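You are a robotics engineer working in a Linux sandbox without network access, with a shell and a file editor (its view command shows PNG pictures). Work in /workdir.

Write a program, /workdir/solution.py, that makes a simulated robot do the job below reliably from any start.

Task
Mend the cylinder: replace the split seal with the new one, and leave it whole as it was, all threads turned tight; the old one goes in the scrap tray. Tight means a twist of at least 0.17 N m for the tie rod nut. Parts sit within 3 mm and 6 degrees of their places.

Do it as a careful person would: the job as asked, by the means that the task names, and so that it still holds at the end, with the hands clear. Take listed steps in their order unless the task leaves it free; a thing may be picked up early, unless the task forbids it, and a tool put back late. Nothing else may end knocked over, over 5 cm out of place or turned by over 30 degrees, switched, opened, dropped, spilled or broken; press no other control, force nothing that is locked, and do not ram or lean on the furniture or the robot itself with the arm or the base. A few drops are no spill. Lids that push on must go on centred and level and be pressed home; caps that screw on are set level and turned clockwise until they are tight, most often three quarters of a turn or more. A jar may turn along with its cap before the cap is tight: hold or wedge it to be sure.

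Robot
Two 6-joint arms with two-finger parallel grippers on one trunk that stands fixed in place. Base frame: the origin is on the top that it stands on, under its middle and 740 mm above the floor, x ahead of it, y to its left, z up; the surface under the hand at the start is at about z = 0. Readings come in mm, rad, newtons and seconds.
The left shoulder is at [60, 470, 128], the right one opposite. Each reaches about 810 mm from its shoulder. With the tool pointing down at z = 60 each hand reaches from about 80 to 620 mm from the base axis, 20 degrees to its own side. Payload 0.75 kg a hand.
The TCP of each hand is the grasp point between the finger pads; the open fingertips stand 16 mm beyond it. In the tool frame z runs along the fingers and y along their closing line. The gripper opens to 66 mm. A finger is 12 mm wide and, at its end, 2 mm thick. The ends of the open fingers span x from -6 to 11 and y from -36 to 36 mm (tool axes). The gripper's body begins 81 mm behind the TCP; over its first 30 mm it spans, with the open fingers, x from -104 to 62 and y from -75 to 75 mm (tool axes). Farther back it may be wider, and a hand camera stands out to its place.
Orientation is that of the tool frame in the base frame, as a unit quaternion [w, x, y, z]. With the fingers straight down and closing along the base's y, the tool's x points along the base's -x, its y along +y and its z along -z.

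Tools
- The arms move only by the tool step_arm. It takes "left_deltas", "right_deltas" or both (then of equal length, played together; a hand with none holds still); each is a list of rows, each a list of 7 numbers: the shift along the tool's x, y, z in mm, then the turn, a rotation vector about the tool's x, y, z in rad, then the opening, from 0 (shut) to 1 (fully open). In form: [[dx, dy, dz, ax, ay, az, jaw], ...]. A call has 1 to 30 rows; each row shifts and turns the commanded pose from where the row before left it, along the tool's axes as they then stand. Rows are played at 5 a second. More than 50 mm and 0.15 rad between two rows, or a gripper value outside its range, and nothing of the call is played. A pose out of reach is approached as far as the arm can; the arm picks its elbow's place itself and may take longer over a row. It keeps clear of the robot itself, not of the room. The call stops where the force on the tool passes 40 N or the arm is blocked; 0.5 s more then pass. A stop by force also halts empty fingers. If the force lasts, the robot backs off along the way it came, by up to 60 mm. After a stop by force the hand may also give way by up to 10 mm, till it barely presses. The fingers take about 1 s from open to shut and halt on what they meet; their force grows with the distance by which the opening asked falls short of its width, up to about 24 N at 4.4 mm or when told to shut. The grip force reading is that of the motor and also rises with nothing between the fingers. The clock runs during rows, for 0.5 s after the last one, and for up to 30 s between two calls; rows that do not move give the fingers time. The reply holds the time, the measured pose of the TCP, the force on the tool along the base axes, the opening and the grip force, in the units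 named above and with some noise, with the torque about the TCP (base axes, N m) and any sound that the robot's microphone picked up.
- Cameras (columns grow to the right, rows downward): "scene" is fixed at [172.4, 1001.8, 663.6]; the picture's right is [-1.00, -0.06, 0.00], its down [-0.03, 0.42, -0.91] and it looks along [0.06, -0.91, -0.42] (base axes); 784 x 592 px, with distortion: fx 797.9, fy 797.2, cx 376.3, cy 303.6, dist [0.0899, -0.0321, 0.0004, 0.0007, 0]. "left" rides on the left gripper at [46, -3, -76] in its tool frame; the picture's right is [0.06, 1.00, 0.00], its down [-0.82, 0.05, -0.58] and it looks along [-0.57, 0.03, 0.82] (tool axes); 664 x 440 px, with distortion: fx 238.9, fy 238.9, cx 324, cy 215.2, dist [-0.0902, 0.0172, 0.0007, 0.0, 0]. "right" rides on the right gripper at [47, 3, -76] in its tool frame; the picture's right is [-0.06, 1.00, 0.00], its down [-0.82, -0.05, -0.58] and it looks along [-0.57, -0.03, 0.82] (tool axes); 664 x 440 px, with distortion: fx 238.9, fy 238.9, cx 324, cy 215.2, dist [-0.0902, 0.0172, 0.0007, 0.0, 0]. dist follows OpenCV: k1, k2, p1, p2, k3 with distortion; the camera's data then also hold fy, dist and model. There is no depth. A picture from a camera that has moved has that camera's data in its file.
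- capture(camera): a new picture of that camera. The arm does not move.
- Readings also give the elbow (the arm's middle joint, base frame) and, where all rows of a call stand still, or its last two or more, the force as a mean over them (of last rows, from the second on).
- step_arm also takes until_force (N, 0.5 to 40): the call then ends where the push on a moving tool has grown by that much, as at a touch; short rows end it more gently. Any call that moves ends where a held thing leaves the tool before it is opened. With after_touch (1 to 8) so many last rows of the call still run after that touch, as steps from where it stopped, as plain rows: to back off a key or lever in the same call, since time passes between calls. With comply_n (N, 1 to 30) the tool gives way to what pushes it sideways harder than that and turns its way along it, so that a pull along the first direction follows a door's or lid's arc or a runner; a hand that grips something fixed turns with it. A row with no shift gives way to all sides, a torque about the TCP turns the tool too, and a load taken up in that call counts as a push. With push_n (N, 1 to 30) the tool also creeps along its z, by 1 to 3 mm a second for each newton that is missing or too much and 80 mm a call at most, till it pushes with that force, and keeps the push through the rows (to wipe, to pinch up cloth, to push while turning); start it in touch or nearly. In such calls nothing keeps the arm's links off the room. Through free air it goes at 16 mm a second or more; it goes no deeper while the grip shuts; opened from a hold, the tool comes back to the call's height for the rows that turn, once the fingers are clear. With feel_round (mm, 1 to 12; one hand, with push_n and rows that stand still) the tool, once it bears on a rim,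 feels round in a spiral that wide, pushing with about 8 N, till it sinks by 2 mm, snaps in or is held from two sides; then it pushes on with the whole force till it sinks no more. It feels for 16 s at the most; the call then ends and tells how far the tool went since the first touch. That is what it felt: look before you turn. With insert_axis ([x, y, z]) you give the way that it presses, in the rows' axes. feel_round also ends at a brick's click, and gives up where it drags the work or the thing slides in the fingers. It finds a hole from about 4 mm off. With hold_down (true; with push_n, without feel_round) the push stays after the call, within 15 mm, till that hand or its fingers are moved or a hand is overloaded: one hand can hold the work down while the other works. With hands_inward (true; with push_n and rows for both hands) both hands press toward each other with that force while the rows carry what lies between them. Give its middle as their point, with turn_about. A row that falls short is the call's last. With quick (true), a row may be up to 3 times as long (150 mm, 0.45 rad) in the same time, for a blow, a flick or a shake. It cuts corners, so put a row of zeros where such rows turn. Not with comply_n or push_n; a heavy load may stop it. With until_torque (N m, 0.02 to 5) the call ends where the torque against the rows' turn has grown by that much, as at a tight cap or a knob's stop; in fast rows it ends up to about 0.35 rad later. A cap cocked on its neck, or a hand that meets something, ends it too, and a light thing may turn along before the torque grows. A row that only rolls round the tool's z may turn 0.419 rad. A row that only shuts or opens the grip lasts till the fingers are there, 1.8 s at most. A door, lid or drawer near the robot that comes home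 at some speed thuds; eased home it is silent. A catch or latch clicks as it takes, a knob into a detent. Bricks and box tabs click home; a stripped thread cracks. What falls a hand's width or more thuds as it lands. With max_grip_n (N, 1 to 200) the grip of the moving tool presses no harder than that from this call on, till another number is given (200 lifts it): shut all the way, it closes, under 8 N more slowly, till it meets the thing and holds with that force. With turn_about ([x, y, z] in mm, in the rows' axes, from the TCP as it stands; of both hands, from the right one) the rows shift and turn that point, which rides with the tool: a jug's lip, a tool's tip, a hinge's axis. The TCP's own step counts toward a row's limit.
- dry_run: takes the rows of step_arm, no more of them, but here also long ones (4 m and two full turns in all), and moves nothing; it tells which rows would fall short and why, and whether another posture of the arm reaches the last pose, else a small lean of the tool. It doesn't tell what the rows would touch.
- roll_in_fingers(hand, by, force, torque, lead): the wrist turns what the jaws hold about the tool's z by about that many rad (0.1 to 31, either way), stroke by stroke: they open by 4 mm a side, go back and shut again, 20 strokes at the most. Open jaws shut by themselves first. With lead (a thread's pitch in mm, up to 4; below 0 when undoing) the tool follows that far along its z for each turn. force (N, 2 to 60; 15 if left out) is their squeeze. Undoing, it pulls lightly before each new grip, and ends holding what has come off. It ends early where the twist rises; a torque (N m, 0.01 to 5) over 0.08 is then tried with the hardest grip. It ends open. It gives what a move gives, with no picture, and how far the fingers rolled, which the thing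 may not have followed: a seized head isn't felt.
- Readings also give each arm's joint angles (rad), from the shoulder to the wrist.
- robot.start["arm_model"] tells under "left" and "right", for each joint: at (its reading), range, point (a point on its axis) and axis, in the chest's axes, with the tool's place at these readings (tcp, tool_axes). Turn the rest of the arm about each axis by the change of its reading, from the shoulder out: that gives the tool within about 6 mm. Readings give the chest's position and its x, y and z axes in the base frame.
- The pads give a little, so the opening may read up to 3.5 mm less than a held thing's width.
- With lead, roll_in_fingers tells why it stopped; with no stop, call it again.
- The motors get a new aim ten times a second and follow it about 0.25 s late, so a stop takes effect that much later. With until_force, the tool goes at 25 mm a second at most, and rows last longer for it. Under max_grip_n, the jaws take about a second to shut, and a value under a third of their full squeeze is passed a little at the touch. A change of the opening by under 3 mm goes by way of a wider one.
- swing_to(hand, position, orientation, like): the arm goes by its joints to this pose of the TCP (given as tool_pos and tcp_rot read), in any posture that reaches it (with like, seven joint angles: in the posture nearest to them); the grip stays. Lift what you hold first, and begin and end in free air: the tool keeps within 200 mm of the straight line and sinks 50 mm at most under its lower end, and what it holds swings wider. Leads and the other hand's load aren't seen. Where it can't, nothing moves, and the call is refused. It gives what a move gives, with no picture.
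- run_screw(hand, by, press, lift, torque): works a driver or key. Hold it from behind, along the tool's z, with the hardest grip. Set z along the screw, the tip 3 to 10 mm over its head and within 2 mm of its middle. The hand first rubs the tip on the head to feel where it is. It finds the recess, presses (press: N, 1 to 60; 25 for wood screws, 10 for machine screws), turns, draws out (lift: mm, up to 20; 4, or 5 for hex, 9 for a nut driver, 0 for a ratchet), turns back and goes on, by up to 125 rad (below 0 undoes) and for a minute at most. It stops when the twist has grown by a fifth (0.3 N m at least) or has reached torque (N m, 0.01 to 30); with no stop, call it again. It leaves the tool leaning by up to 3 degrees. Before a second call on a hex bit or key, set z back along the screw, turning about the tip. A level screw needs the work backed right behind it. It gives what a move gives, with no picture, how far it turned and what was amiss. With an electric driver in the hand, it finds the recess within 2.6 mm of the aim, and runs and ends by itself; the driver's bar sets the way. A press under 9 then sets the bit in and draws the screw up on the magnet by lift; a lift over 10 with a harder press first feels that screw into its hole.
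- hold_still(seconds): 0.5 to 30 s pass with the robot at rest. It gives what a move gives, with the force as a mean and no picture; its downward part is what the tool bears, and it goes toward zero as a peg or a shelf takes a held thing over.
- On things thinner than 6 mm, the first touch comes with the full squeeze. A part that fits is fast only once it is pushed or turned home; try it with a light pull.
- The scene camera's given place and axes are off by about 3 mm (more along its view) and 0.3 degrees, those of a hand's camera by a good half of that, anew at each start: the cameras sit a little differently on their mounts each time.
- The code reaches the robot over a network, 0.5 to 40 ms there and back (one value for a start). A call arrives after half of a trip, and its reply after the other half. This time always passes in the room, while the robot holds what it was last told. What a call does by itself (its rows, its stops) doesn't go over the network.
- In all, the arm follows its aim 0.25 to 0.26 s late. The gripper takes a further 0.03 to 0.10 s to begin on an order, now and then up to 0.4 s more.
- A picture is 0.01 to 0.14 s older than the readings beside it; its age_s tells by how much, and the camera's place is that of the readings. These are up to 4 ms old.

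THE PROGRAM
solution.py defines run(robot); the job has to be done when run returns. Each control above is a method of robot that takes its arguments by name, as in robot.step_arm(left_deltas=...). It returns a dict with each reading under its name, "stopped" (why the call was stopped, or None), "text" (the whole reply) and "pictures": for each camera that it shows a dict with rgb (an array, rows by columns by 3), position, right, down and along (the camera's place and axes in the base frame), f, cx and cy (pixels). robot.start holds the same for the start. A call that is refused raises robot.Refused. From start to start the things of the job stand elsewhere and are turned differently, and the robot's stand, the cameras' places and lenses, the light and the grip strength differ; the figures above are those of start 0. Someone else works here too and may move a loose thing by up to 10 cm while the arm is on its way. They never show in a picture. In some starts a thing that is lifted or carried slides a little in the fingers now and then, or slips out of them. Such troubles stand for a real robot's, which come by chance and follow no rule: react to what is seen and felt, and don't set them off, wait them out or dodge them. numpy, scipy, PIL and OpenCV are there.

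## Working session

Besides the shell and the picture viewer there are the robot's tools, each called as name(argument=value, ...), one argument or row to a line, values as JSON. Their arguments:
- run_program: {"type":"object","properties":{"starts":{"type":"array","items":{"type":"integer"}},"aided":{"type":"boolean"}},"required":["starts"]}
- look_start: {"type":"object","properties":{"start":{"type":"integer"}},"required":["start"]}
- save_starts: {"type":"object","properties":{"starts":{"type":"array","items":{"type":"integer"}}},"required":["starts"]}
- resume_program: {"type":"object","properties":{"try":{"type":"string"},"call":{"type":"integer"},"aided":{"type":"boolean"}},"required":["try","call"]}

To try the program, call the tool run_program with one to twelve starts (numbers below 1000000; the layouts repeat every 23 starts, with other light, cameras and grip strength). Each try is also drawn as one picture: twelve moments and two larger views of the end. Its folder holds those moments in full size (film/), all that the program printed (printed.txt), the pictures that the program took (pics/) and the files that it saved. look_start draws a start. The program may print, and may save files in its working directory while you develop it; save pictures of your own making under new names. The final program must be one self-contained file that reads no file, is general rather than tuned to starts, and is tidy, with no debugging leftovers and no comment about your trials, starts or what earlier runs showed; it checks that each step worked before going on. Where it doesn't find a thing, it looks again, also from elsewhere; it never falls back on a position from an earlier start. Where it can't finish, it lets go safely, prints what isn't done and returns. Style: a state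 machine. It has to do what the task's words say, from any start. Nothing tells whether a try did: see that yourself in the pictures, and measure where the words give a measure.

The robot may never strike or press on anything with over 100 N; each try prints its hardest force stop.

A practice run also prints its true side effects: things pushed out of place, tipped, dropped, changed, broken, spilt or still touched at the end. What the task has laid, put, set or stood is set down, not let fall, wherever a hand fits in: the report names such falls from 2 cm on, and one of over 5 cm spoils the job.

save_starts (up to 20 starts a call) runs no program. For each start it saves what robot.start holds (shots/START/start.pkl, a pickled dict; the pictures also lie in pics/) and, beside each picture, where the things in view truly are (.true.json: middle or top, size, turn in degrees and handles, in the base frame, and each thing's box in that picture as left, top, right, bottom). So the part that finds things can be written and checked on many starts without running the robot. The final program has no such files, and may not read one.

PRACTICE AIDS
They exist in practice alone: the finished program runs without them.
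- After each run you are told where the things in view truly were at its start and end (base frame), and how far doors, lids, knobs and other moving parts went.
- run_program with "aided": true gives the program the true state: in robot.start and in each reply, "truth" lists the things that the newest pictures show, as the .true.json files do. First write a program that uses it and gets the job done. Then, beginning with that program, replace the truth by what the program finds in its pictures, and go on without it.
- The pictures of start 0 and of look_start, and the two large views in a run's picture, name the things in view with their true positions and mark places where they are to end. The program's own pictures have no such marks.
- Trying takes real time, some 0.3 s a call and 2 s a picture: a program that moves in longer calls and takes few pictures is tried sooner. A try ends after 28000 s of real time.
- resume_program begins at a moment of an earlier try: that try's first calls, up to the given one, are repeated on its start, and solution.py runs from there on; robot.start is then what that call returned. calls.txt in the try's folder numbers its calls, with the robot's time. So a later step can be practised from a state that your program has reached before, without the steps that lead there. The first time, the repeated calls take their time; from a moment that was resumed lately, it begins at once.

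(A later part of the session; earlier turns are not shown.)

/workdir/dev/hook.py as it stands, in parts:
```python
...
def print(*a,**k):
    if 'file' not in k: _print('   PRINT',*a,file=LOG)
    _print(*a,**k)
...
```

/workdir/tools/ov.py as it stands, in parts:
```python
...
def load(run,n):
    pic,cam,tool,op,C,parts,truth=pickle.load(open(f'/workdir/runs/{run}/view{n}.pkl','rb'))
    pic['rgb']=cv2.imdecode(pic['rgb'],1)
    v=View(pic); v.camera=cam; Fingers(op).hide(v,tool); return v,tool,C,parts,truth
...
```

```bash
cd /workdir; sed -n '28,41p;57,71p;87,130p;162,200p;255,290p' runs/032_start212/log.txt | cut -c1-330; ls runs/032_start212 | grep -v pkl; ls runs/032_start212/film
```

```text
== LIFT first nut call 63 t 117.2 cpu 13
  move 64 z 196.4 miss [-1.2 -0.9 -0.9 -0.3  0.1  0.2] F [ 0.1  0.  -7. ]
  sight 65 r 61 61 68 61 61 66 59 61 36 51 0.86/410 fix [-0.1 -0.2 -0.3  0.   0.1 -0.1] at [270.3 -72.9 195.2] load [269.9 -73.2 166.7  -0.2   3.9] slid [ 0.2  0.  -1.9 -0.  -3.5 -0. ] [([270.0, -73.0], [166.0, 188.0], 12.0, 1)]
#### DROP 70 first nut from [ 27.  27. 159.] truth [([215.0, -72.0], [132.0, 154.0], -90.0, 0), ([268.0, -84.0], [128.0, 162.0], -17.0, 66), ([215.0, -128.0], [132.0, 154.0], -90.0, 0), ([271.0, -128.0], [132.0, 154.0], -90.0, 0)] cyl [ 243. -100.]
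   PRINT Setback: dropped.
   FAILED -> RECOVER
== RECOVER first nut call 70 t 125.4 cpu 13
  move 75 z 205.0 miss [ 0.5 -0.3  0.7  0.2 -0.1 -0. ] F [-0.8 -0.4 -8.4]
== SEARCH first nut call 75 t 130.1 cpu 13
  travel r 75 76 [ 242.1 -126.6  270. ] heading 63 q [1.09, 0.12, 1.28, -0.01, 1.75, 0.01] miss [-0.1 -0.6  3.7]
  sight 77 r 0.79/359 fix [-0.1 -0.3 -0.2  0.3 -0.  -0.1] at [ 242.  -127.4  273.5]
  mounted first nut 0.03/32 0.06/33 0.06/33 False rise -110.0 [ 0.1 -0.   7.   0.   0.  -0. ] [([268.0, -84.0], [128.0, 162.0], -17.0, 66)] [([243.0, -100.0], [22.0, 174.0], -90.0, 0)]
  standing first nut True 0 0 0 100 0 100 0 100 100 100 100 0 100 100 100 0 0 100 67 100 0 0 100 0 0 0 0 5 5 5 14 17 12 27 23 23 23 12 21 9 0 5 21 0 36 25 17 17 25 18 24 5 26 0 87 87 97 50 59 88 69 59 55 41 58 90 82 59 50 53 56 74 65 59 56 52 68 90 87 58 0.53/30 [267.6 -83.  155.2   0.  173.8] [([268.0, -84.0], [128.0, 162.0], -
== UNSCREW second nut call 77 t 136.7 cpu 15
== LIFT second nut call 121 t 211.1 cpu 15
  move 122 z 193.4 miss [ 1.  -1.4 -0.6  0.1 -0.1  0.4] F [-1.2 -0.4 -8.1]
  sight 123 r 63 63 65 63 63 66 62 65 32 63 0.80/227 fix [-0.2 -0.3 -0.3  0.2 -0.1  0. ] at [ 215.5 -129.7  192.6] load [ 215.9 -129.   165.6    0.1    0.1] slid [ 0.4 -0.1 -0.5  0.1 -0.3  0. ] [([216.0, -129.0], [166.0, 188.0], 15.0, 1)]
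   ! 125 ['heard: thud']
#### DROP 128 second nut from [-18. -31. 165.] truth [([215.0, -72.0], [132.0, 154.0], -90.0, 0), ([268.0, -84.0], [128.0, 162.0], -17.0, 67), ([296.0, -241.0], [0.0, 22.0], 51.0, 90), ([271.0, -128.0], [132.0, 154.0], -90.0, 0)] cyl [ 243. -100.]
   PRINT Setback: dropped.
   FAILED -> RECOVER
== RECOVER second nut call 128 t 219.0 cpu 16
  move 133 z 205.0 miss [0.3 1.4 1.6 0.4 0.  0. ] F [ 0.3 -0.2 -7.6]
== SEARCH second nut call 133 t 224.3 cpu 16
  travel r 133 135 [ 199.4 -184.4  270. ] heading 65 q [1.13, -0.13, 1.58, -0.01, 1.7, 0.01] miss [-1.  -2.  -0.6]
  sight 136 r 0.76/360 fix [ 0.1  0.5  0.3 -0.   0.  -0.1] at [ 198.5 -186.   269.7]
  mounted second nut 0.00/33 0.12/33 0.17/36 False rise -110.0 [ 0.1 -0.1 10.8  0.   0.  -0. ] [([215.0, -72.0], [132.0, 154.0], -90.0, 0)] [([243.0, -100.0], [22.0, 174.0], -90.0, 0)]
  standing second nut True 100 100 0 100 100 100 100 0 0 0 0 0 0 0 0 100 100 100 100 100 100 0 0 0 0 0 100 71 71 67 62 48 52 46 58 96 74 46 58 40 64 76 52 50 54 62 54 86 62 57 48 57 58 0.58/24 [ 304.4 -247.9   10.8  144.1   90. ] [([296.0, -241.0], [0.0, 22.0], 51.0, 90)] None
== UNSCREW third nut call 136 t 231.7 cpu 17
== LIFT third nut call 182 t 309.4 cpu 17
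  move 183 z 193.6 miss [-0.3  0.1 -0.2 -0.3 -0.   0.1] F [ 0.1 -0.8 -7.6]
  sight 184 r 60 60 60 60 61 60 60 61 31 61 0.76/356 fix [ 0.2 -0.2 -0.1 -0.1 -0.1  0.1] at [214.7 -72.4 193.3] load [215.  -72.1 165.6  -0.    1.1] slid [-0.1 -0.1  0.1  0.1 -0.8 -0. ] [([215.0, -72.0], [166.0, 188.0], 19.0, 0)]
#### DROP 189 third nut from [-27.  28. 161.] truth [([215.0, -72.0], [139.0, 161.0], 15.0, 0), ([268.0, -84.0], [128.0, 162.0], -17.0, 67), ([296.0, -241.0], [0.0, 22.0], 51.0, 90), ([271.0, -128.0], [132.0, 154.0], -90.0, 0)] cyl [ 243. -100.]
   PRINT Setback: dropped.
   FAILED -> RECOVER
== RECOVER third nut call 189 t 317.4 cpu 17
  move 194 z 205.0 miss [ 0.6  0.3 -1.3 -0.1 -0.   0.1] F [ 0.3 -2.3 -7.7]
== SEARCH third nut call 194 t 322.2 cpu 17
  travel r 194 196 [ 195.  -128.6  270. ] heading 69 q [1.2, 0.04, 1.39, -0.01, 1.72, 0.01] miss [-0.3 -0.7 -1.6]
  sight 197 r 0.73/368 fix [ 0.  -0.1 -0.3  0.1  0.1 -0. ] at [ 194.7 -129.4  268.1]
  mounted third nut 0.94/33 0.94/33 0.94/36 True rise 7.7 [-0.  -0.1  7.7  0.2 -0.1  0. ] [([215.0, -72.0], [139.0, 161.0], 15.0, 0)] [([243.0, -100.0], [22.0, 174.0], -90.0, 0)]
== UNSCREW third nut call 197 t 329.8 cpu 18
  travel r 198 199 [215.2 -71.8 205. ] heading 69 q [1.21, 0.23, 1.34, -0.01, 1.58, 0.02] miss [ 0.2 -1.3  2.8]
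  sight 200 r 0.79/356 fix [ 0.1  0.2  0.2 -0.1 -0.1 -0. ] at [215.4 -73.  208. ]
  sight 202 r 0.83/362 fix [ 0.1 -0.   0.1  0.  -0.  -0. ] at [214.8 -72.9 186.5]
  mounted third nut 0.97/61 0.97/61 0.97/62 True rise 6.7 [ 0.2  0.3  6.7 -0.  -0.1  0. ] [([215.0, -72.0], [139.0, 161.0], 15.0, 0)] [([243.0, -100.0], [22.0, 174.0], -90.0, 0)]
  settle True 1 [-0.6  0.4 -1.5 -0.   0.   0.1]
  move 204 z 165.7 miss [ 0.   0.1  2.1 -0.2  0.2 -0.2] F [1.4 3.3 5.4]
  settle True 0 [-0.   0.1  2.1 -0.2  0.2 -0.2]
   ! 208 ['stopped in row 8 (right hand): the held thing left the tool; the commanded pose is now the measured one']
  roll 208 -5.70 2.28 M -0.04 w 0.1 g 18.0 [194.4 -69.4 168.5]
   PRINT Setback: the fingers are 0 mm apart, not on the third nut.
   FAILED -> RECOVER
== RECOVER third nut call 208 t 342.2 cpu 18
  move 211 z 168.6 miss [ 0.1 -0.1 -0.  -0.1 -0.   0. ] F [-3.3 -1.4 -0.6]
== SEARCH third nut call 211 t 345.0 cpu 18
  travel r 211 212 [ 193.9 -127.9  270. ] heading 69 q [1.2, 0.05, 1.37, -0.02, 1.74, 0.04] miss [ 3.5 -2.3 -0.3]
  sight 213 r 0.68/364 fix [ 0.2 -0.1 -0.2  0.2 -0.  -0.1] at [ 197.5 -130.4  269.5]
  mounted third nut 1.00/33 1.00/33 1.00/35 True rise 6.4 [ 0.5  1.1  4.5 -0.3  0.1  0. ] [([215.0, -72.0], [139.0, 161.0], -14.0, 0)] [([243.0, -100.0], [22.0, 174.0], -90.0, 0)]
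== UNSCREW third nut call 213 t 347.4 cpu 18
  travel r 214 215 [215.2 -71.8 205. ] heading 69 q [1.21, 0.24, 1.31, -0.01, 1.59, 0.01] miss [-2.1  0.8  8.5]
  sight 216 r 0.77/358 fix [ 0.1 -0.1 -0.1 -0.1 -0.   0. ] at [213.2 -71.1 213.4]
  sight 218 r 0.80/366 fix [-0.3  0.1 -0.1 -0.  -0.   0.1] at [215.2 -71.3 179.8]
  mounted third nut 1.00/66 1.00/66 1.00/66 True rise 6.4 [ 0.1  0.2  6.  -0.1  0.1 -0. ] [([215.0, -72.0], [139.0, 161.0], -14.0, 0)] [([243.0, -100.0], [22.0, 174.0], -90.0, 0)]
  settle True 0 [ 0.   0.5 -4.6 -0.1  0.1  0.1]
  move 219 z 165.4 miss [ 0.7 -0.8 -4.  -0.4  0.3 -0.2] F [0.9 3.3 6.5]
  settle True 2 [-0.1 -0.2 -0.9  0.3 -0.3 -0.2]
  roll 225 -5.70 5.69 M 0.02 w 21.3 g 23.0 [210.5 -71.9 165.4]
  take 227 21.3 23.5 [0.7 0.  9.3]
  move 228 z 176.3 miss [-0.6 -0.4 -3.1 -0.4  0.1  0.1] F [-0.5 -3.9 -8.1]
== LIFT third nut call 228 t 364.9 cpu 19
  move 229 z 192.3 miss [ 0.8 -0.7 -2.6 -0.4  0.1  0.4] F [-1.  -0.6 -8.5]
  sight 230 r 62 62 63 61 62 62 61 62 39 59 0.76/356 fix [ 0.1 -0.   0.1 -0.1  0.   0.1] at [215.6 -73.1 189.7] load [215.5 -73.4 163.7   0.3   1.1] slid [-0.9 -0.  -0.3  0.  -0.6  0. ] [([216.0, -73.0], [164.0, 187.0], -51.0, 0)]
== FETCH first nut call 292 t 478.7 cpu 22
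  travel r 292 293 [ 254.  -400.2  300. ] heading 90 q [0.33, -0.47, 1.78, 0.0, 1.84, -1.22] miss [ 0.  -2.9  0.6]
  travel l 294 295 [271.  -78.8 210.8] heading -120 q [0.96, 0.55, 1.14, 0.97, 1.14, -1.39] miss [-2.  -3.8 -8.8]
  sight 296 l 0.62/204 fix [-1.4 -2.1 -1.1  0.2  0.1 -0. ] at [267.6 -84.7 200.9]
  standing first nut True 58 54 56 49 40 54 31 33 40 35 42 65 37 37 42 36 24 40 38 40 37 39 34 67 37 35 0.39/69 [267.7 -84.3 159.1 -80.4 172.1] [([268.0, -85.0], [128.0, 162.0], -18.0, 68)] None
  sight 298 l 0.64/364 fix [ 0.2  0.3 -0.2 -0.   0.1 -0.1] at [271.9 -79.1 173.2]
  standing first nut True 38 44 36 49 29 43 34 42 39 39 37 59 42 36 48 43 42 55 50 36 42 35 39 52 47 28 0.39/74 [ 270.6  -81.1  142.8 -117.7   93.8] [([268.0, -85.0], [128.0, 162.0], -18.0, 68)] None
   PRINT Setback: the first nut is not as it was last seen.
   FAILED -> CHOOSE
== FETCH first nut call 298 t 491.4 cpu 24
  travel l 298 299 [254.  399.8 300. ] heading -90 q [0.34, -0.49, 1.8, 0.03, 1.82, -1.21] miss [-1.   3.  -0.8]
  travel r 300 301 [268.1 -89.8 211. ] heading 32 q [1.08, 0.28, 1.26, -0.01, 1.62, 0.52] miss [-1.3  2.6 -3.4]
  sight 302 r 0.80/314 fix [ 0.2  0.1 -0.3 -0.1 -0.  -0.1] at [267.  -87.1 207.3]
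  standing first nut True 80 52 55 35 52 68 65 30 48 50 62 78 73 38 41 42 52 57 58 53 38 42 62 86 66 50 0.49/47 [ 272.2  -75.2  142.8 -113.5   78. ] [([268.0, -85.0], [128.0, 162.0], -18.0, 68)] None
  sight 304 r 0.79/224 fix [-0.   0.1  0.   0.   0.1 -0. ] at [270.8 -82.6 177.8]
  standing first nut True 83 44 52 39 48 64 70 44 52 30 58 84 72 40 43 42 51 45 54 49 36 33 59 94 61 45 0.50/64 [ 273.   -75.8  138.6 -117.    60.5] [([268.0, -85.0], [128.0, 162.0], -18.0, 68)] None
   PRINT Setback: the first nut is not as it was last seen.
   FAILED -> CHOOSE
== FETCH first nut call 304 t 504.0 cpu 26
  travel r 305 306 [270.8 -82.4 213.5] heading 49 q [1.09, 0.3, 1.21, -0.02, 1.64, 0.25] miss [-0.6  0.6  0.1]
  sight 307 r 0.68/261 fix [-0.1  0.2  0.1  0.   0.  -0. ] at [270.  -81.5 213.7]
  standing first nut True 0.90/49 [ 271.9  -74.9  142.9 -111.6   78.5] [([268.0, -85.0], [128.0, 162.0], -18.0, 68)] None
   PRINT Setback: the first nut is not as it was last seen.
   FAILED -> CHOOSE
== FETCH first nut call 307 t 507.6 cpu 26
  travel r 308 309 [269.7 -83.  214.3] heading 53 q [1.08, 0.3, 1.22, -0.01, 1.64, 0.15] miss [ 0.9  0.5 -1.4]
  sight 310 r 0.79/250 fix [ 0.1  0.  -0.   0.  -0.  -0. ] at [270.6 -82.5 212.9]
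  standing first nut True 0.90/50 [ 272.   -75.   142.8 -112.4   78.9] [([268.0, -85.0], [128.0, 162.0], -18.0, 68)] None
  sight 312 r 0.75/242 fix [ 0.1 -0.2  0.1 -0.   0.  -0. ] at [267.7 -83.1 178.5]
  standing first nut True 0.97/68 [ 272.5  -75.1  141.7 -113.4   72.3] [([268.0, -85.0], [128.0, 162.0], -18.0, 68)] None
  settle True 2 [ 0.2  0.3 -5.3 -0.3  0.1 -0. ]
  move 315 z 155.3 miss [ 0.3 -0.1 -2.4  0.1  0.2 -0.2] F [2.9 2.3 5.9]
  settle True 5 [-0.5 -0.1  1.  -0.2  0.6 -0. ]
  take 322 22.1 23.2 [ 8.  0. 10.]
== LIFT first nut call 322 t 523.0 cpu 27
  sight 324 r 0.74/114 0.80/205 fix [ 0.5  0.4 -0.   0.  -0.1 -0. ] at [270.  -81.5 183.1] load [ 274.1  -76.3  167.1 -128.3   69.1] slid [ 1.2 -0.1  1.   0.   2.7  0.1] [([267.0, -85.0], [155.0, 189.0], -30.0, 73)]
== PARK first nut call 324 t 524.5 cpu 27
  travel r 324 325 [ 364.2 -321.1   49.1] heading 112 q [0.27, 0.15, 2.06, 0.4, 1.02, -1.92] miss [ 0.   2.  -0.8]
  sight 326 r 70 70 69 69 69 69 65 15 15 10 0.76/348 fix [ 0.2 -0.7 -0.2  0.  -0.1  0.2] at [ 364.5 -319.8   48.1] load [ 359.9 -309.    36.4  -66.7   92.6] slid [ 0.1  0.2 -0.7 -0.1 -1.8 -0.9] [([364.0, -317.0], [20.0, 51.0], 22.0, 95)]
== FETCH second nut call 426 t 688.7 cpu 33
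  travel r 427 429 [ 297.6 -243.    79.8] heading -36 q [0.76, 0.03, 2.04, 0.0, 1.07, 1.39] miss [ 2.1 -1.3  2.1]
  sight 430 r 0.95/57 fix [-0.6  0.2 -0.2  0.   0.1  0.1] at [ 299.1 -244.1   81.6]
  standing second nut True 1.00/56 [ 303.9 -248.7   10.1  141.6   90. ] [([296.0, -241.0], [0.0, 22.0], 51.0, 90)] None
  sight 432 r 0.81/58 fix [-0.   0.2  0.  -0.  -0.  -0. ] at [ 296.6 -243.5   42. ]
  standing second nut True 1.00/74 [ 303.9 -248.8   10.5  140.8   90. ] [([296.0, -241.0], [0.0, 22.0], 51.0, 90)] None
  settle True 1 [ 0.5 -0.8 -3.4  0.2 -0.2 -0.7]
  move 434 z 20.4 miss [ 0.7  1.4 -2.1  0.  -0.1 -0. ] F [2.1 1.8 5.3]
  settle True 4 [ 0.5  0.4  1.1  0.4 -0.2 -0. ]
  take 440 21.9 23.4 [ 8.4  0.  11.1]
== LIFT second nut call 440 t 712.0 cpu 35
  sight 442 r  fix [0. 0. 0. 0. 0. 0.] at [ 298.5 -241.8   49.1] load [ 305.1 -247.    38.2  140.8   90. ] slid [0. 0. 0. 0. 0. 0.] [([291.0, -249.0], [-3.0, 25.0], 24.0, 90)]
   PRINT Setback: the second nut has left the fingers.
   FAILED -> RECOVER
== RECOVER second nut call 442 t 713.5 cpu 35
   ! 443 ['stopped in row 1 (right hand): the held thing left the tool; the commanded pose is now the measured one']
  move 447 z 70.0 miss [-0.5 -0.6 -1.3 -0.2  0.2  0.1] F [-0.5 -1.  -7.5]
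== SEARCH second nut call 447 t 718.2 cpu 35
  travel r 447 448 [ 261.1 -287.5  270. ] heading 43 q [0.74, -0.28, 1.72, -0.02, 1.7, 0.01] miss [-0.5 -2.7  2.2]
  sight 449 r 0.88/179 fix [-0.  -0.1  0.1 -0.1 -0.  -0.1] at [ 260.5 -290.2  272.3]
  standing second nut True 62 62 62 52 56 56 60 88 38 69 61 61 73 65 48 46 70 52 50 79 48 58 68 50 61 67 0.50/24 [ 296.3 -259.8   10.9  116.3   90. ] [([292.0, -249.0], [-3.0, 25.0], 24.0, 90)] None
== FETCH second nut call 449 t 722.3 cpu 36
  travel r 450 451 [ 294.2 -247.4   79.9] heading 26 q [0.78, 0.03, 2.06, -0.01, 1.07, 0.32] miss [-1.3  2.7 -2.1]
  sight 452 r 0.89/221 fix [-0.1 -0.3  0.5 -0.   0.1  0.1] at [ 292.9 -245.    78.2]
  standing second nut True 0.97/60 [ 296.  -260.1   10.7  113.1   90. ] [([292.0, -249.0], [-3.0, 25.0], 24.0, 90)] None
  sight 454 r 0.79/97 fix [ 0.3 -0.1  0.1  0.  -0.  -0. ] at [ 294.7 -250.1   43.5]
  standing second nut True 0.93/76 [ 296.  -260.7   11.3  112.4   90. ] [([292.0, -249.0], [-3.0, 25.0], 24.0, 90)] None
  settle True 3 [ 0.6  0.8 -1.5  0.5 -0.3  0.1]
  move 458 z 21.3 miss [ 1.2  1.2 -1.  -0.  -0.4  0.2] F [1.1 1.7 5.2]
  settle True 1 [-0.2 -0.2 -1.8 -0.5 -0.1 -0.3]
  take 461 21.7 23.0 [2.7 5.  8.2]
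== LIFT second nut call 461 t 737.9 cpu 37
  sight 463 r 1.00/54 0.75/106 fix [ 0.  -0.3  0.  -0.1  0.   0. ] at [ 294.6 -249.    48.5] load [ 296.5 -260.4   41.4  112.1   90.4] slid [-0.2  0.8 -1.   0.1  0.1  0.1] [([293.0, -249.0], [26.0, 55.0], 25.0, 91)]
== PARK second nut call 463 t 739.4 cpu 37
  travel r 463 464 [ 334.6 -442.6   43.8] heading -80 q [0.11, -0.04, 2.29, 0.01, 0.89, 1.5] miss [ 0.2  3.3 -1.8]
  sight 465 r 1.00/54 0.00/0 fix [0. 0. 0. 0. 0. 0.] at [ 334.8 -439.3   42. ] load [ 323.4 -438.5   35.    10.    89.5] slid [ 0.1  0.1 -0.3  0.1 -0.  -0.1] [([335.0, -435.0], [19.0, 47.0], -80.0, 90)]
calls.txt
film
film.png
log.txt
pics
printed.txt
replies.txt
solution.py
00_0s.png
01_49s.png
02_101s.png
03_162s.png
04_245s.png
05_374s.png
06_582s.png
07_716s.png
08_887s.png
09_1097s.png
10_1349s.png
11_1643s.png
```

```bash
cd /workdir; python3 - <<'E'
import pickle,glob,re
last=None
for f in sorted(glob.glob('runs/032_start212/view*.pkl'),key=lambda f:int(re.findall(r'view(\d+)',f)[0])):
    d=pickle.load(open(f,'rb'))
    t=[(x['centre'],x['yaw']) for x in d[-1] or [] if 'tray' in x['name'] and 'centre' in x]
    if t and t!=last: print(f,t,d[2][:3,3].round()); last=t
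    elif t: print(re.findall(r'view(\d+)',f)[0],end=' ')
E
sed -n '198,232p;288,322p' runs/032_start212/log.txt | cut -c1-260
```

```text
runs/032_start212/view5.pkl [([230.0, -348.0, 11.0], -153.0)] [250. 407. 298.]
7 9 12 14 20 22 65 77 80 82 123 runs/032_start212/view136.pkl [([204.0, -399.0, 11.0], -148.0)] [ 195. -186.  270.]
184 230 233 238 241 243 284 287 292 296 298 302 304 307 310 312 324 326 331 335 337 347 350 355 358 360 368 370 372 378 425 430 432 442 449 452 454 463 465 470 473 475 480 483 488 491 493 498 500 502 506 546 551 553 561 569 614 618 620 629 631 633 637 682 686 688 725 729 731 746 770 774 776 790 794 796 815 817 858 862 864 883 887 889 913 915 961 965 967 988 991 993 1011 1015 1017 1042 1044 1097 1099 == PARK first nut call 324 t 524.5 cpu 27
  travel r 324 325 [ 364.2 -321.1   49.1] heading 112 q [0.27, 0.15, 2.06, 0.4, 1.02, -1.92] miss [ 0.   2.  -0.8]
  sight 326 r 70 70 69 69 69 69 65 15 15 10 0.76/348 fix [ 0.2 -0.7 -0.2  0.  -0.1  0.2] at [ 364.5 -319.8   48.1] load [ 359.9 -309.    36.4  -66.7   92.6] slid [ 0.1  0.2 -0.7 -0.1 -1.8 -0.9] [([364.0, -317.0], [20.0, 51.0], 22.0, 95)]
  move 327 z 18.8 miss [ 0.2  2.2  4.2  0.7 -0.   0.2] F [ 3.3 -1.7 23.3]
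  sight 331 r 0.77/482 fix [ 0.   0.2 -0.1  0.1 -0.  -0. ] at [ 363.1 -316.6   69.7]
  standing first nut True 88 47 47 27 45 45 38 75 41 31 42 39 51 88 43 32 37 52 40 47 32 33 35 40 51 72 0.42/57 [ 357.  -309.    11.   -66.7   90. ] [([361.0, -317.0], [-5.0, 27.0], 23.0, 90)] None
== FETCH first nut call 331 t 538.1 cpu 29
  travel r 332 334 [ 365.1 -327.9   76.3] heading -67 q [0.12, 0.17, 2.01, 0.61, 1.23, 1.01] miss [ 1.8 -1.2 -0.4]
  sight 335 r 0.00/0 fix [0. 0. 0. 0. 0. 0.] at [ 366.9 -329.1   75.9]
  standing first nut True 0.91/56 [ 356.8 -309.5   10.6  -67.7   90. ] [([361.0, -317.0], [-5.0, 27.0], 23.0, 90)] None
  sight 337 r 0.00/0 fix [0. 0. 0. 0. 0. 0.] at [ 363.8 -325.7   42.7]
  standing first nut True 0.92/74 [ 356.8 -309.6   11.4  -67.3   89.9] [([361.0, -317.0], [-5.0, 27.0], 23.0, 90)] None
  settle True 3 [-0.7 -0.4 -3.   0.2  0.1 -0.1]
  move 341 z 17.7 miss [-0.9  1.7 -1.2  0.2 -0.1 -0.1] F [ 1.4 -1.3  4.3]
  settle True 2 [-0.  -0.4 -1.2  0.4 -0.4 -0.1]
  take 345 22.3 23.0 [0.3 0.  6.5]
== LIFT first nut call 345 t 560.4 cpu 29
  sight 347 r 0.90/88 0.00/0 fix [0. 0. 0. 0. 0. 0.] at [ 364.3 -328.8   45.2] load [ 356.  -309.2   39.5  -67.3   89.9] slid [-0.1 -0.2  0.6  0.  -0.2 -0.1] [([361.0, -317.0], [24.0, 55.0], 23.0, 90)]
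== PARK first nut call 347 t 562.0 cpu 29
  travel r 347 349 [ 366.  -325.5   46.3] heading 112 q [-0.01, 0.39, 2.02, 0.87, 1.36, -2.45] miss [-0.9 -1.1 -0. ]
  sight 350 r 0.95/113 0.67/224 fix [0.1 0.6 0.4 0.1 0.  0. ] at [ 365.2 -326.    46.6] load [ 362.4 -318.5   24.4  112.     2.9] slid [-0.5  0.   2.4  0.   3.  -0. ] [([364.0, -319.0], [25.0, 47.0], -121.0, 1)]
  move 351 z 17.0 miss [ 2.1  2.9  4.1  0.3 -0.2 -0.2] F [-10.8   0.2  13.6]
  sight 355 r 0.59/378 fix [ 0.8 -0.6 -0.4 -0.  -0.1 -0. ] at [ 368.1 -325.3   63. ]
  standing first nut True 79 79 47 30 33 38 52 49 47 38 43 25 49 41 34 25 31 24 52 57 31 31 29 35 57 54 0.33/72 [ 368.  -320.     0.   111.9    0. ] [([368.0, -317.0], [0.0, 22.0], -122.0, 0)] None
== FETCH first nut call 355 t 576.7 cpu 31
  travel r 356 357 [ 368. -320.   81.] heading 112 q [0.47, 0.07, 1.99, -0.02, 1.08, -1.48] miss [-0.8  0.3  0. ]
  sight 358 r 0.82/331 fix [-0.2 -0.4  0.  -0.  -0.   0.2] at [ 367.  -320.1   81.1]
  standing first nut True 0.98/49 [ 367.8 -318.5   -0.1  111.9    0. ] [([368.0, -317.0], [0.0, 22.0], -122.0, 0)] None
  sight 360 r 0.84/272 fix [ 0.1 -0.3 -0.2 -0.  -0.  -0. ] at [ 367.9 -316.7   46.4]
  standing first nut True 87 87 90 47 40 52 42 49 48 47 43 54 62 42 53 44 33 46 34 41 46 42 42 51 52 48 0.52/66 [ 367.5 -318.9   -0.3  111.9    0. ] [([368.0, -317.0], [0.0, 22.0], -122.0, 0)] None
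  settle True 3 [-0.1 -0.3 -3.2  0.   0.1  0.2]
  move 364 z 26.7 miss [ 0.2  0.1 -0.7  0.   0.1  0.2] F [3.  1.1 5.3]
  settle True 0 [ 0.2  0.1 -0.7  0.   0.1  0.2]
  take 366 22.1 23.0 [ 0.2 -0.   8.9]
== LIFT first nut call 366 t 591.4 cpu 32
== PARK second nut call 463 t 739.4 cpu 37
  travel r 463 464 [ 334.6 -442.6   43.8] heading -80 q [0.11, -0.04, 2.29, 0.01, 0.89, 1.5] miss [ 0.2  3.3 -1.8]
  sight 465 r 1.00/54 0.00/0 fix [0. 0. 0. 0. 0. 0.] at [ 334.8 -439.3   42. ] load [ 323.4 -438.5   35.    10.    89.5] slid [ 0.1  0.1 -0.3  0.1 -0.  -0.1] [([335.0, -435.0], [19.0, 47.0], -80.0, 90)]
  move 466 z 13.5 miss [ 2.6  0.   5.2  0.3 -0.7  0. ] F [-1.1  0.  25.7]
  sight 470 r 0.00/0 fix [0. 0. 0. 0. 0. 0.] at [ 339.2 -442.2   68.6]
  standing second nut True 0.92/63 [ 326.3 -442.7   12.1   10.8   90. ] [([338.0, -438.0], [-3.0, 25.0], -79.0, 90)] None
== FETCH second nut call 470 t 754.3 cpu 40
  travel r 471 472 [ 346.5 -438.8   77.3] heading 11 q [0.15, 0.31, 1.81, -0.04, 1.63, -0.02] miss [ 0.3  0.2 -0.8]
  sight 473 r 0.00/0 fix [0. 0. 0. 0. 0. 0.] at [ 346.7 -438.6   76.6]
  standing second nut True 0.95/58 [ 326.2 -442.3   11.2   10.4   90. ] [([338.0, -438.0], [-3.0, 25.0], -79.0, 90)] None
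  sight 475 r 0.00/0 fix [0. 0. 0. 0. 0. 0.] at [ 345.9 -438.    40.3]
  standing second nut True 0.88/75 [ 326.  -442.5   11.3   10.7   90. ] [([338.0, -438.0], [-3.0, 25.0], -79.0, 90)] None
  settle True 0 [-0.3  0.7 -1.2 -0.1  0.2  0. ]
  move 476 z 17.6 miss [ 0.1 -0.6 -0.4 -0.1  0.2 -0.3] F [3.  0.4 4.4]
  settle True 0 [ 0.  -0.6 -0.3 -0.1  0.2 -0.3]
  take 478 22.2 23.0 [-0.4 -0.   7. ]
== LIFT second nut call 478 t 764.7 cpu 41
  sight 480 r 0.96/92 0.00/0 fix [0. 0. 0. 0. 0. 0.] at [ 345.7 -439.3   44.7] load [ 325.3 -443.1   38.3   10.5   91.2] slid [-0.2 -0.1  0.5  0.   0.7 -0.2] [([338.0, -439.0], [24.0, 53.0], -78.0, 90)]
== PARK second nut call 480 t 766.3 cpu 41
  travel r 480 482 [ 366.5 -326.5   45.7] heading 112 q [-0.02, 0.4, 2.01, 0.88, 1.38, -2.45] miss [-0.1 -1.  -0.1]
  sight 483 r 0.75/100 0.78/209 fix [ 0.3 -0.   0.   0.  -0.   0.1] at [ 366.7 -327.5   45.6] load [ 363.8 -320.2   24.4  112.2    2.4] slid [-0.2  0.   1.2 -0.1  2.2  0.4] [([365.0, -319.0], [25.0, 47.0], -49.0, 1)]
  move 484 z 16.3 miss [ 2.4  1.8  4.2  0.3 -0.3 -0.4] F [-11.9   0.1   9.3]
  sight 488 r 0.68/386 fix [ 0.5 -0.7 -0.4 -0.  -0.   0.1] at [ 370.1 -326.    64.8]
  standing second nut True 82 82 49 30 47 42 56 47 47 39 44 27 48 49 36 26 24 21 53 61 40 33 32 28 22 43 0.33/69 [ 368.  -320.7   -0.1  111.9    0. ] [([367.0, -317.0], [0.0, 22.0], -49.0, 0)] None
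== FETCH second nut call 488 t 782.5 cpu 42
  travel r 489 490 [ 368.  -320.7   80.9] heading 112 q [0.47, 0.07, 1.99, -0.02, 1.09, -1.47] miss [-0.9 -0.1  1.5]
  sight 491 r 0.80/335 fix [-0.1 -0.1  0.   0.   0.   0.1] at [ 367.  -320.9   82.4]
  standing second nut True 0.92/49 [ 367.3 -318.8    0.1  111.9    0. ] [([367.0, -317.0], [0.0, 22.0], -49.0, 0)] None
  sight 493 r 0.82/269 fix [-0.1 -0.3 -0.1 -0.  -0.   0. ] at [ 367.9 -318.1   47.1]
  standing second nut True 0.89/62 [ 367.5 -318.9   -0.2  111.9    0. ] [([367.0, -317.0], [0.0, 22.0], -49.0, 0)] None
  settle True 0 [ 0.5  0.8  1.2 -0.  -0.4  0.1]
  move 494 z 26.8 miss [ 0.2  0.1 -0.6 -0.1 -0.2 -0.1] F [2.1 0.7 5.2]
  settle True 0 [ 0.2  0.1 -0.6 -0.1 -0.2 -0.1]
  take 496 22.2 22.7 [-0.6  0.   9.3]
== LIFT second nut call 496 t 793.0 cpu 43
```

```bash
cd /workdir; sed -n '203,211p;219,226p' runs/032_start212/replies.txt; for s in 210 211 213; do echo "### $s"; grep -n -B14 -A3 "fingers are 0 mm" runs/032_start$s/log.txt | cut -c1-250; done
```

```text
203 335.1 step_arm {'right_deltas': 3} right [213.5, -70.4, 183.2] [-3.7, -11.8, -3.9] [0.11, -0.1, 0.01] 29.1 0.1
204 336.7 step_arm {'right_deltas': 5} right [214.1, -70.7, 166.8] [1.4, 3.3, 5.4] [-0.28, 0.19, 0.02] 29.1 0.0
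205 337.4 step_arm {'right_deltas': 1} right [213.7, -70.4, 166.4] [2.3, 2.4, -1.1] [0.22, -0.1, -0.02] 29.1 0.2
206 339.3 step_arm {'right_deltas': 7} right [214.5, -69.9, 166.1] [1.1, 3.2, 0.1] [0.11, -0.03, 0.04] 29.1 0.0
207 340.2 step_arm {'right_deltas': 1} right [214.2, -69.8, 166.1] [1.7, 6.5, 1.8] [-0.25, 0.13, 0.03] 20.9 23.0
208 342.2 step_arm {'right_deltas': 14} right [197.4, -68.6, 167.5] [-0.5, -1.5, -1.8] [0.27, -0.16, -0.04] 0.1 18.0
209 343.0 step_arm {'right_deltas': 1} right [197.3, -68.9, 167.5] [-0.2, -1.5, -1.7] [0.3, -0.17, 0.05] 0.1 18.4
210 344.1 step_arm {'right_deltas': 1} right [191.2, -66.4, 167.6] [-4.0, -1.3, -0.6] [0.36, 0.03, -0.02] 28.8 0.0
211 345.0 step_arm {'right_deltas': 2} right [191.3, -66.5, 167.6] [-3.3, -1.4, -0.6] [0.3, 0.01, -0.06] 28.8 0.0
219 353.0 step_arm {'right_deltas': 4} right [215.0, -71.5, 160.8] [0.9, 3.3, 6.5] [-0.34, 0.11, -0.01] 29.1 0.0
220 354.1 step_arm {'right_deltas': 3} right [213.5, -70.9, 159.5] [4.4, 11.7, 2.0] [-0.2, 0.2, 0.01] 29.1 0.0
221 355.2 step_arm {'right_deltas': 3} right [214.1, -70.9, 163.9] [2.1, 6.0, -1.4] [-0.14, 0.06, 0.0] 29.1 0.1
222 356.0 step_arm {'right_deltas': 1} right [213.1, -71.3, 163.9] [-0.7, -3.4, -1.4] [0.32, -0.06, 0.03] 29.1 0.1
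223 357.9 step_arm {'right_deltas': 7} right [212.9, -71.4, 164.0] [-0.5, 1.8, 2.1] [-0.28, 0.16, 0.02] 29.1 0.0
224 358.8 step_arm {'right_deltas': 1} right [214.2, -71.2, 164.0] [1.9, 6.3, 7.5] [-0.36, 0.14, -0.03] 21.9 23.3
225 362.1 step_arm {'right_deltas': 14} right [213.6, -70.8, 164.6] [-2.0, -2.0, -0.1] [-0.04, -0.04, 0.02] 21.3 23.0
226 362.9 step_arm {'right_deltas': 1} right [213.6, -70.8, 164.5] [0.9, 1.2, 1.0] [-0.16, -0.01, -0.03] 21.3 23.0
### 210
36-== SEARCH first nut call 74 t 125.2 cpu 13
37-  travel l 74 76 [244.6  81.5 270. ] heading -65 q [1.14, 0.24, 1.1, 0.02, 1.74, 0.01] miss [-0.2  1.4  0.6]
38-  sight 77 l 0.78/352 fix [-0.3  0.1 -0.3 -0.1 -0.1 -0. ] at [244.2  83.  270.4]
39-  mounted first nut 1.00/33 1.00/33 1.00/33 True rise 6.5 [ 0.4 -1.   4.6  0.2  0.2  0. ] [([271.0, 28.0], [139.0, 161.0], 9.0, 0)] [([243.0, 0.0], [22.0, 174.0], -90.0, 0)]
40-== UNSCREW first nut call 77 t 132.5 cpu 14
41-  travel l 78 79 [271.  28. 205.] heading -65 q [1.14, 0.45, 0.98, 0.03, 1.65, 0.01] miss [-1.3  1.   7. ]
42-  sight 80 l 0.82/382 fix [ 0.3  0.   0.1 -0.1 -0.   0.1] at [270.   29.  212.1]
43-  sight 82 l 0.81/413 fix [ 0.1  0.1  0.  -0.   0.   0. ] at [272.8  28.3 184.1]
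44-  mounted first nut 0.90/62 0.89/62 0.89/62 True rise 6.1 [-0.  -0.3  6.1  0.2  0.5 -0. ] [([271.0, 28.0], [139.0, 161.0], 9.0, 0)] [([243.0, 0.0], [22.0, 174.0], -90.0, 0)]
45-  settle True 1 [ 0.2  0.5 -4.  -0.1  0.2 -0.3]
46-  move 84 z 165.1 miss [ 0.3 -0.  -0.3  0.2 -0.2 -0.3] F [ 1.4 -3.4  4.3]
47-  settle True 0 [ 0.3  0.  -0.3  0.2 -0.2 -0.3]
48-   ! 88 ['stopped in row 7 (left hand): the held thing left the tool; the commanded pose is now the measured one']
49-  roll 88 -5.70 2.11 M 0.05 w 0.0 g 25.9 [285.6  41.3 165. ]
50:   PRINT Setback: the fingers are 0 mm apart, not on the first nut.
51-   FAILED -> RECOVER
52-== RECOVER first nut call 88 t 144.8 cpu 14
53-  move 91 z 164.7 miss [-0.1 -0.  -0.1  0.  -0.  -0. ] F [ 3.8 -6.4  3.2]
### 211
82-== SEARCH second nut call 142 t 236.6 cpu 21
83-  travel r 142 144 [196.3 -82.  270. ] heading 70 q [1.27, 0.2, 1.18, -0.03, 1.73, 0.06] miss [ 0.  -1.5  0.8]
84-  sight 145 r 0.81/364 fix [ 0.   0.1  0.  -0.  -0.  -0. ] at [196.4 -83.4 270.8]
85-  mounted second nut 1.00/33 1.00/33 1.00/33 True rise 7.0 [ 0.1  1.1  5.2 -0.3  0.1 -0. ] [([215.0, -28.0], [139.0, 161.0], 21.0, 0)] [([243.0, 0.0], [22.0, 174.0], -90.0, 0)]
86-== UNSCREW second nut call 145 t 244.1 cpu 22
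87-  travel r 146 147 [215.1 -28.1 205. ] heading 70 q [1.26, 0.39, 1.11, -0.03, 1.6, 0.06] miss [ 1.6 -0.7  2.3]
88-  sight 148 r 0.83/418 fix [ 0.   0.1 -0.   0.1  0.   0.1] at [216.7 -28.7 207.3]
89-  sight 150 r 0.85/440 fix [-0.1  0.2 -0.2  0.  -0.   0.1] at [216.9 -28.5 184.9]
90-  mounted second nut 1.00/61 1.00/61 1.00/62 True rise 7.7 [-0.2 -0.   7.3 -0.   0.2 -0. ] [([215.0, -28.0], [139.0, 161.0], 21.0, 0)] [([243.0, 0.0], [22.0, 174.0], -90.0, 0)]
91-  settle True 2 [-0.2  0.8 -0.5  0.2 -0.2  0. ]
92-  move 153 z 166.7 miss [ 0.2 -0.2 -0.   0.1  0.2 -0.1] F [1.3 4.6 5.4]
93-  settle True 0 [ 0.1 -0.2 -0.   0.1  0.2 -0.1]
94-   ! 157 ['stopped in row 7 (right hand): the held thing left the tool; the commanded pose is now the measured one']
95-  roll 157 -5.70 1.92 M 0.00 w 0.0 g 20.4 [203.2 -24.  167.4]
96:   PRINT Setback: the fingers are 0 mm apart, not on the second nut.
97-   FAILED -> RECOVER
98-== RECOVER second nut call 157 t 257.3 cpu 22
99-  move 160 z 167.6 miss [ 0.1  0.1  0.1  0.  -0.  -0. ] F [-2.9 -6.5 -3.1]
### 213
76-== SEARCH second nut call 141 t 235.6 cpu 17
77-  travel r 141 142 [ 190.1 -180.4  270. ] heading 66 q [1.12, -0.15, 1.59, 0.06, 1.68, -0.05] miss [ 1.2  0.4 -0.8]
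78-  sight 143 r 0.74/376 fix [-0.2  0.2  0.1 -0.1 -0.   0.1] at [ 191.  -179.8  269.3]
79-  mounted second nut 1.00/35 1.00/36 1.00/36 True rise 7.1 [ 0.3  1.   5.2 -0.2  0.2 -0. ] [([215.0, -128.0], [139.0, 161.0], 9.0, 0)] [([243.0, -100.0], [22.0, 174.0], -90.0, 0)]
80-== UNSCREW second nut call 143 t 242.2 cpu 18
81-  travel r 144 145 [ 215. -128.  205.] heading 66 q [1.12, 0.04, 1.6, 0.06, 1.49, -0.04] miss [-0.6 -0.  -0.8]
82-  sight 146 r 0.83/426 fix [ 0.4  0.1 -0.2  0.1 -0.1 -0. ] at [ 214.8 -128.   204. ]
83-  sight 148 r 0.82/441 fix [-0.2 -0.3 -0.1 -0.   0.  -0. ] at [ 214.9 -128.7  184. ]
84-  mounted second nut 0.94/63 0.94/63 0.94/63 True rise 7.4 [-0.1  0.1  7.1 -0.   0.2 -0. ] [([215.0, -128.0], [139.0, 161.0], 9.0, 0)] [([243.0, -100.0], [22.0, 174.0], -90.0, 0)]
85-  settle True 0 [-0.2 -0.7 -1.1 -0.2  0.   0.3]
86-  move 149 z 166.4 miss [-0.2 -0.6 -0.2 -0.2  0.4  0. ] F [0.2 2.7 5.2]
87-  settle True 1 [ 0.1  0.  -0.9  0.   0.3 -0.1]
88-   ! 154 ['stopped in row 8 (right hand): the held thing left the tool; the commanded pose is now the measured one']
89-  roll 154 -5.70 2.23 M -0.01 w 0.0 g 25.8 [ 192.8 -127.6  166.5]
90:   PRINT Setback: the fingers are 0 mm apart, not on the second nut.
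91-   FAILED -> RECOVER
92-== RECOVER second nut call 154 t 254.5 cpu 18
93-  move 157 z 166.4 miss [ 0.1 -0.1 -0.   0.   0.  -0. ] F [-2.6  0.2 -0.3]
```

```bash
cd /workdir; for s in 210 211 213; do echo "### $s"; grep -n -A26 "fingers are 0 mm" runs/032_start$s/log.txt | cut -c1-250 | tail -23; done
```

```text
### 210
54-== SEARCH first nut call 91 t 147.5 cpu 14
55-  travel l 91 92 [245.4  82.2 270. ] heading -65 q [1.14, 0.26, 1.1, 0.02, 1.75, 0.01] miss [-1.9 -0.4 -2.7]
56-  sight 93 l 0.81/348 fix [-0.5  0.1 -0.2  0.1 -0.1 -0.1] at [243.  82. 267.]
57-  mounted first nut 1.00/33 1.00/33 1.00/35 True rise 6.5 [ 0.4 -1.   4.6  0.2  0.2  0. ] [([271.0, 28.0], [139.0, 161.0], -52.0, 0)] [([243.0, 0.0], [22.0, 174.0], -90.0, 0)]
58-== UNSCREW first nut call 93 t 150.4 cpu 14
59-  travel l 94 95 [271.  28. 205.] heading -65 q [1.14, 0.45, 0.98, 0.02, 1.64, 0.01] miss [0.5 0.2 5.2]
60-  sight 96 l 0.80/387 fix [ 0.3 -0.  -0.1 -0.   0.1  0.1] at [271.9  28.1 210.1]
61-  sight 98 l 0.82/408 fix [-0. -0.  0.  0. -0.  0.] at [271.9  27.9 180.9]
62-  mounted first nut 0.97/63 0.97/63 0.98/63 True rise 6.8 [-0.1  0.1  6.8 -0.1  0.1 -0. ] [([271.0, 28.0], [139.0, 161.0], -52.0, 0)] [([243.0, 0.0], [22.0, 174.0], -90.0, 0)]
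63-  settle True 0 [ 0.9 -0.1 -3.6  0.2 -0.2 -0. ]
64-  move 99 z 165.8 miss [-2.1 -0.9 -3.6  0.2  0.3 -0.1] F [  8.5 -17.6   4.3]
65-  settle True 2 [ 0.5 -0.   0.1 -0.2  0.  -0.1]
66-  roll 105 -5.70 5.69 M 0.00 w 21.0 g 32.7 [268.4  28.7 167. ]
67-  take 107 21.0 33.2 [-0.7  0.  11.2]
68-  move 108 z 178.2 miss [ 0.   0.2 -1.1 -0.   0.  -0. ] F [-3.6  8.3 -7.5]
69-== LIFT first nut call 108 t 167.9 cpu 15
70-  move 109 z 194.2 miss [ 0.4  0.   1.9  0.  -0.1  0. ] F [-7.2 13.8 -8.3]
71-  sight 110 l 62 62 62 58 62 62 56 62 30 23 0.88/308 fix [-0.  -0.1 -0.3  0.3  0.1  0. ] at [271.6  27.2 195.8] load [271.4  28.8 168.   -0.1   1.2] slid [-0.8 -0.1 -0.4 -0.1 -0.9 -0. ] [([272.0, 28.0], [169.0, 191.0], -86.0, 0)]
72-== PARK first nut call 110 t 169.4 cpu 15
73-   ! 111 ['heard: thud', 'stopped in row 14 (left hand): the held thing left the tool; the commanded pose is now the measured one']
74-   PRINT Setback: stopped in row 14 (left hand): the held thing left the tool; the commanded pose is now the measured one.
75-   FAILED -> RECOVER
76-== RECOVER first nut call 111 t 173.5 cpu 16
### 211
100-== SEARCH second nut call 160 t 260.1 cpu 22
101-  travel r 160 161 [194.7 -84.5 270. ] heading 70 q [1.27, 0.2, 1.2, -0.03, 1.72, 0.08] miss [ 0.5  0.9 -3.6]
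102-  sight 162 r 0.82/370 fix [ 0.1 -0.1  0.2 -0.1 -0.  -0.1] at [195.3 -83.7 266.5]
103-  mounted second nut 1.00/33 1.00/33 1.00/35 True rise 7.0 [ 0.   1.1  5.2 -0.3  0.  -0. ] [([215.0, -28.0], [139.0, 161.0], -27.0, 0)] [([243.0, 0.0], [22.0, 174.0], -90.0, 0)]
104-== UNSCREW second nut call 162 t 263.1 cpu 22
105-  travel r 163 164 [215.1 -28.1 205. ] heading 70 q [1.26, 0.39, 1.12, -0.03, 1.59, 0.06] miss [ 0.6 -1.1  0.6]
106-  sight 165 r 0.83/415 fix [-0.1  0.4 -0.   0.1  0.1  0.1] at [215.7 -28.8 205.5]
107-  sight 167 r 0.85/425 fix [-0.1 -0.2 -0.  -0.  -0.   0. ] at [214.7 -28.5 182. ]
108-  mounted second nut 1.00/62 1.00/62 1.00/62 True rise 7.4 [-0.1  0.1  7.  -0.1  0.2 -0. ] [([215.0, -28.0], [139.0, 161.0], -27.0, 0)] [([243.0, 0.0], [22.0, 174.0], -90.0, 0)]
109-  settle True 0 [-0.4 -0.5 -3.  -0.1  0.   0.2]
110-  move 168 z 166.4 miss [ 0.2  0.4  1.8 -0.   0.2 -0. ] F [-0.2  2.6  5.9]
111-  settle True 0 [ 0.2  0.4  1.8 -0.   0.2 -0. ]
112-  roll 172 -5.70 5.69 M -0.05 w 21.9 g 25.8 [220.6 -26.1 167.5]
113-  take 174 21.9 26.5 [ 0.   0.  11.6]
114-  move 175 z 178.6 miss [ 0.3  0.   0.7 -0.1 -0.2  0.2] F [-0.1 -3.4 -7.3]
115-== LIFT second nut call 175 t 278.4 cpu 23
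116-  move 176 z 194.6 miss [-0.3  0.1  2.2  0.1  0.   0.4] F [ -5.1 -16.   -7.1]
117-  sight 177 r 71 71 73 72 70 73 72 71 39 72 0.77/241 fix [-0.2  0.1 -0.  -0.   0.1 -0. ] at [214.6 -27.8 196.7] load [214.6 -27.6 169.4   0.8   1. ] slid [ 0.1 -0.  -1.2  0.  -1.   0. ] [([215.0, -28.0], [169.0, 191.0], -60.0, 0)]
118-== PARK second nut call 177 t 279.9 cpu 23
119-  travel r 177 179 [ 400.  -336.6   52.4] heading 21 q [0.4, 0.16, 1.98, -0.01, 0.97, 0.05] miss [0.8 1.  1.3]
120-  sight 180 r 70 70 71 70 70 71 70 70 37 71 0.00/0 fix [0. 0. 0. 0. 0. 0.] at [ 400.8 -335.6   53.7] load [ 400.3 -335.5   26.2  143.9    0.4] slid [-0.  -0.   0.2  0.   0.6  0. ] [([399.0, -334.0], [25.0, 47.0], 83.0, 1)]
121-  move 181 z 22.6 miss [-1.5  3.4  5.2  0.5 -0.4  0.5] F [ 1.  -0.6 13.6]
122-  sight 185 r 0.00/0 fix [0. 0. 0. 0. 0. 0.] at [ 395.8 -330.6   71.9]
### 213
94-== SEARCH second nut call 157 t 257.3 cpu 18
95-  travel r 157 158 [ 190.7 -182.9  270. ] heading 66 q [1.12, -0.15, 1.59, 0.05, 1.7, -0.03] miss [ 2.4 -2.5 -0.2]
96-  sight 159 r 0.75/373 fix [-0.2  0.2  0.1 -0.   0.   0. ] at [ 193.  -185.2  270. ]
97-  mounted second nut 1.00/33 1.00/35 1.00/36 True rise 7.4 [ 0.5  0.9  5.4 -0.3  0.1 -0. ] [([215.0, -128.0], [139.0, 161.0], -19.0, 0)] [([243.0, -100.0], [22.0, 174.0], -90.0, 0)]
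98-== UNSCREW second nut call 159 t 259.9 cpu 18
99-  travel r 160 161 [ 215. -128.  205.] heading 66 q [1.13, 0.05, 1.59, 0.07, 1.5, -0.04] miss [-2.5  2.2 -2.4]
100-  sight 162 r 0.83/416 fix [ 0.4  0.  -0.2  0.  -0.1 -0. ] at [ 212.9 -125.8  202.4]
101-  sight 164 r 0.82/442 fix [-0.  -0.2 -0.  -0.  -0.  -0. ] at [ 215.7 -126.8  183.7]
102-  mounted second nut 0.95/63 0.95/63 0.94/65 True rise 7.5 [-0.1  0.1  7.2 -0.1  0.3 -0. ] [([215.0, -128.0], [139.0, 161.0], -19.0, 0)] [([243.0, -100.0], [22.0, 174.0], -90.0, 0)]
103-  settle True 1 [ 0.4 -0.7 -2.7 -0.4 -0.  -0.1]
104-  move 166 z 166.5 miss [ 0.3 -0.1 -0.9 -0.3  0.  -0.1] F [1.5 3.4 4.9]
105-  settle True 0 [ 0.3 -0.1 -0.9 -0.3  0.  -0.1]
106-  roll 170 -5.70 5.69 M -0.03 w 21.6 g 33.3 [ 211.1 -129.3  166.4]
107-  take 172 21.6 33.3 [-0.1  0.  10.6]
108-  move 173 z 177.6 miss [ 0.4  0.5 -0.4 -0.3  0.  -0.2] F [ 0.3 -0.7 -7.8]
109-== LIFT second nut call 173 t 276.3 cpu 19
110-  move 174 z 193.6 miss [-0.6 -0.   0.9 -0.1 -0.1  0.4] F [ 0.  -0.3 -8.3]
111-  sight 175 r 0.76/96 0.86/231 fix [ 0.  -0.1 -0.3 -0.  -0.1 -0. ] at [ 214.5 -128.   194.3] load [ 214.5 -128.1  168.1    0.2    0.9] slid [ 0.1 -0.1 -1.4  0.1 -0.9  0. ] [([214.0, -128.0], [168.0, 190.0], -53.0, 1)]
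112-== PARK second nut call 175 t 277.8 cpu 19
113-  travel r 175 177 [ 349.2 -333.4   51.3] heading -32 q [0.41, 0.05, 2.13, 0.09, 0.96, 0.94] miss [-1.2  2.3 -0.4]
114-  sight 178 r 0.76/97 0.00/0 fix [0. 0. 0. 0. 0. 0.] at [ 348.  -331.1   50.9] load [ 347.3 -330.8   24.7  101.2    1. ] slid [ 0.1  0.   0.  -0.1  0.4 -0. ] [([349.0, -331.0], [24.0, 47.0], 48.0, 2)]
115-  move 179 z 21.3 miss [ 1.   0.9  4.6  0.2 -0.2  0.1] F [ 0.8  0.2 17.4]
116-  sight 183 r 0.00/0 fix [0. 0. 0. 0. 0. 0.] at [ 350.3 -333.9   70.5]
```

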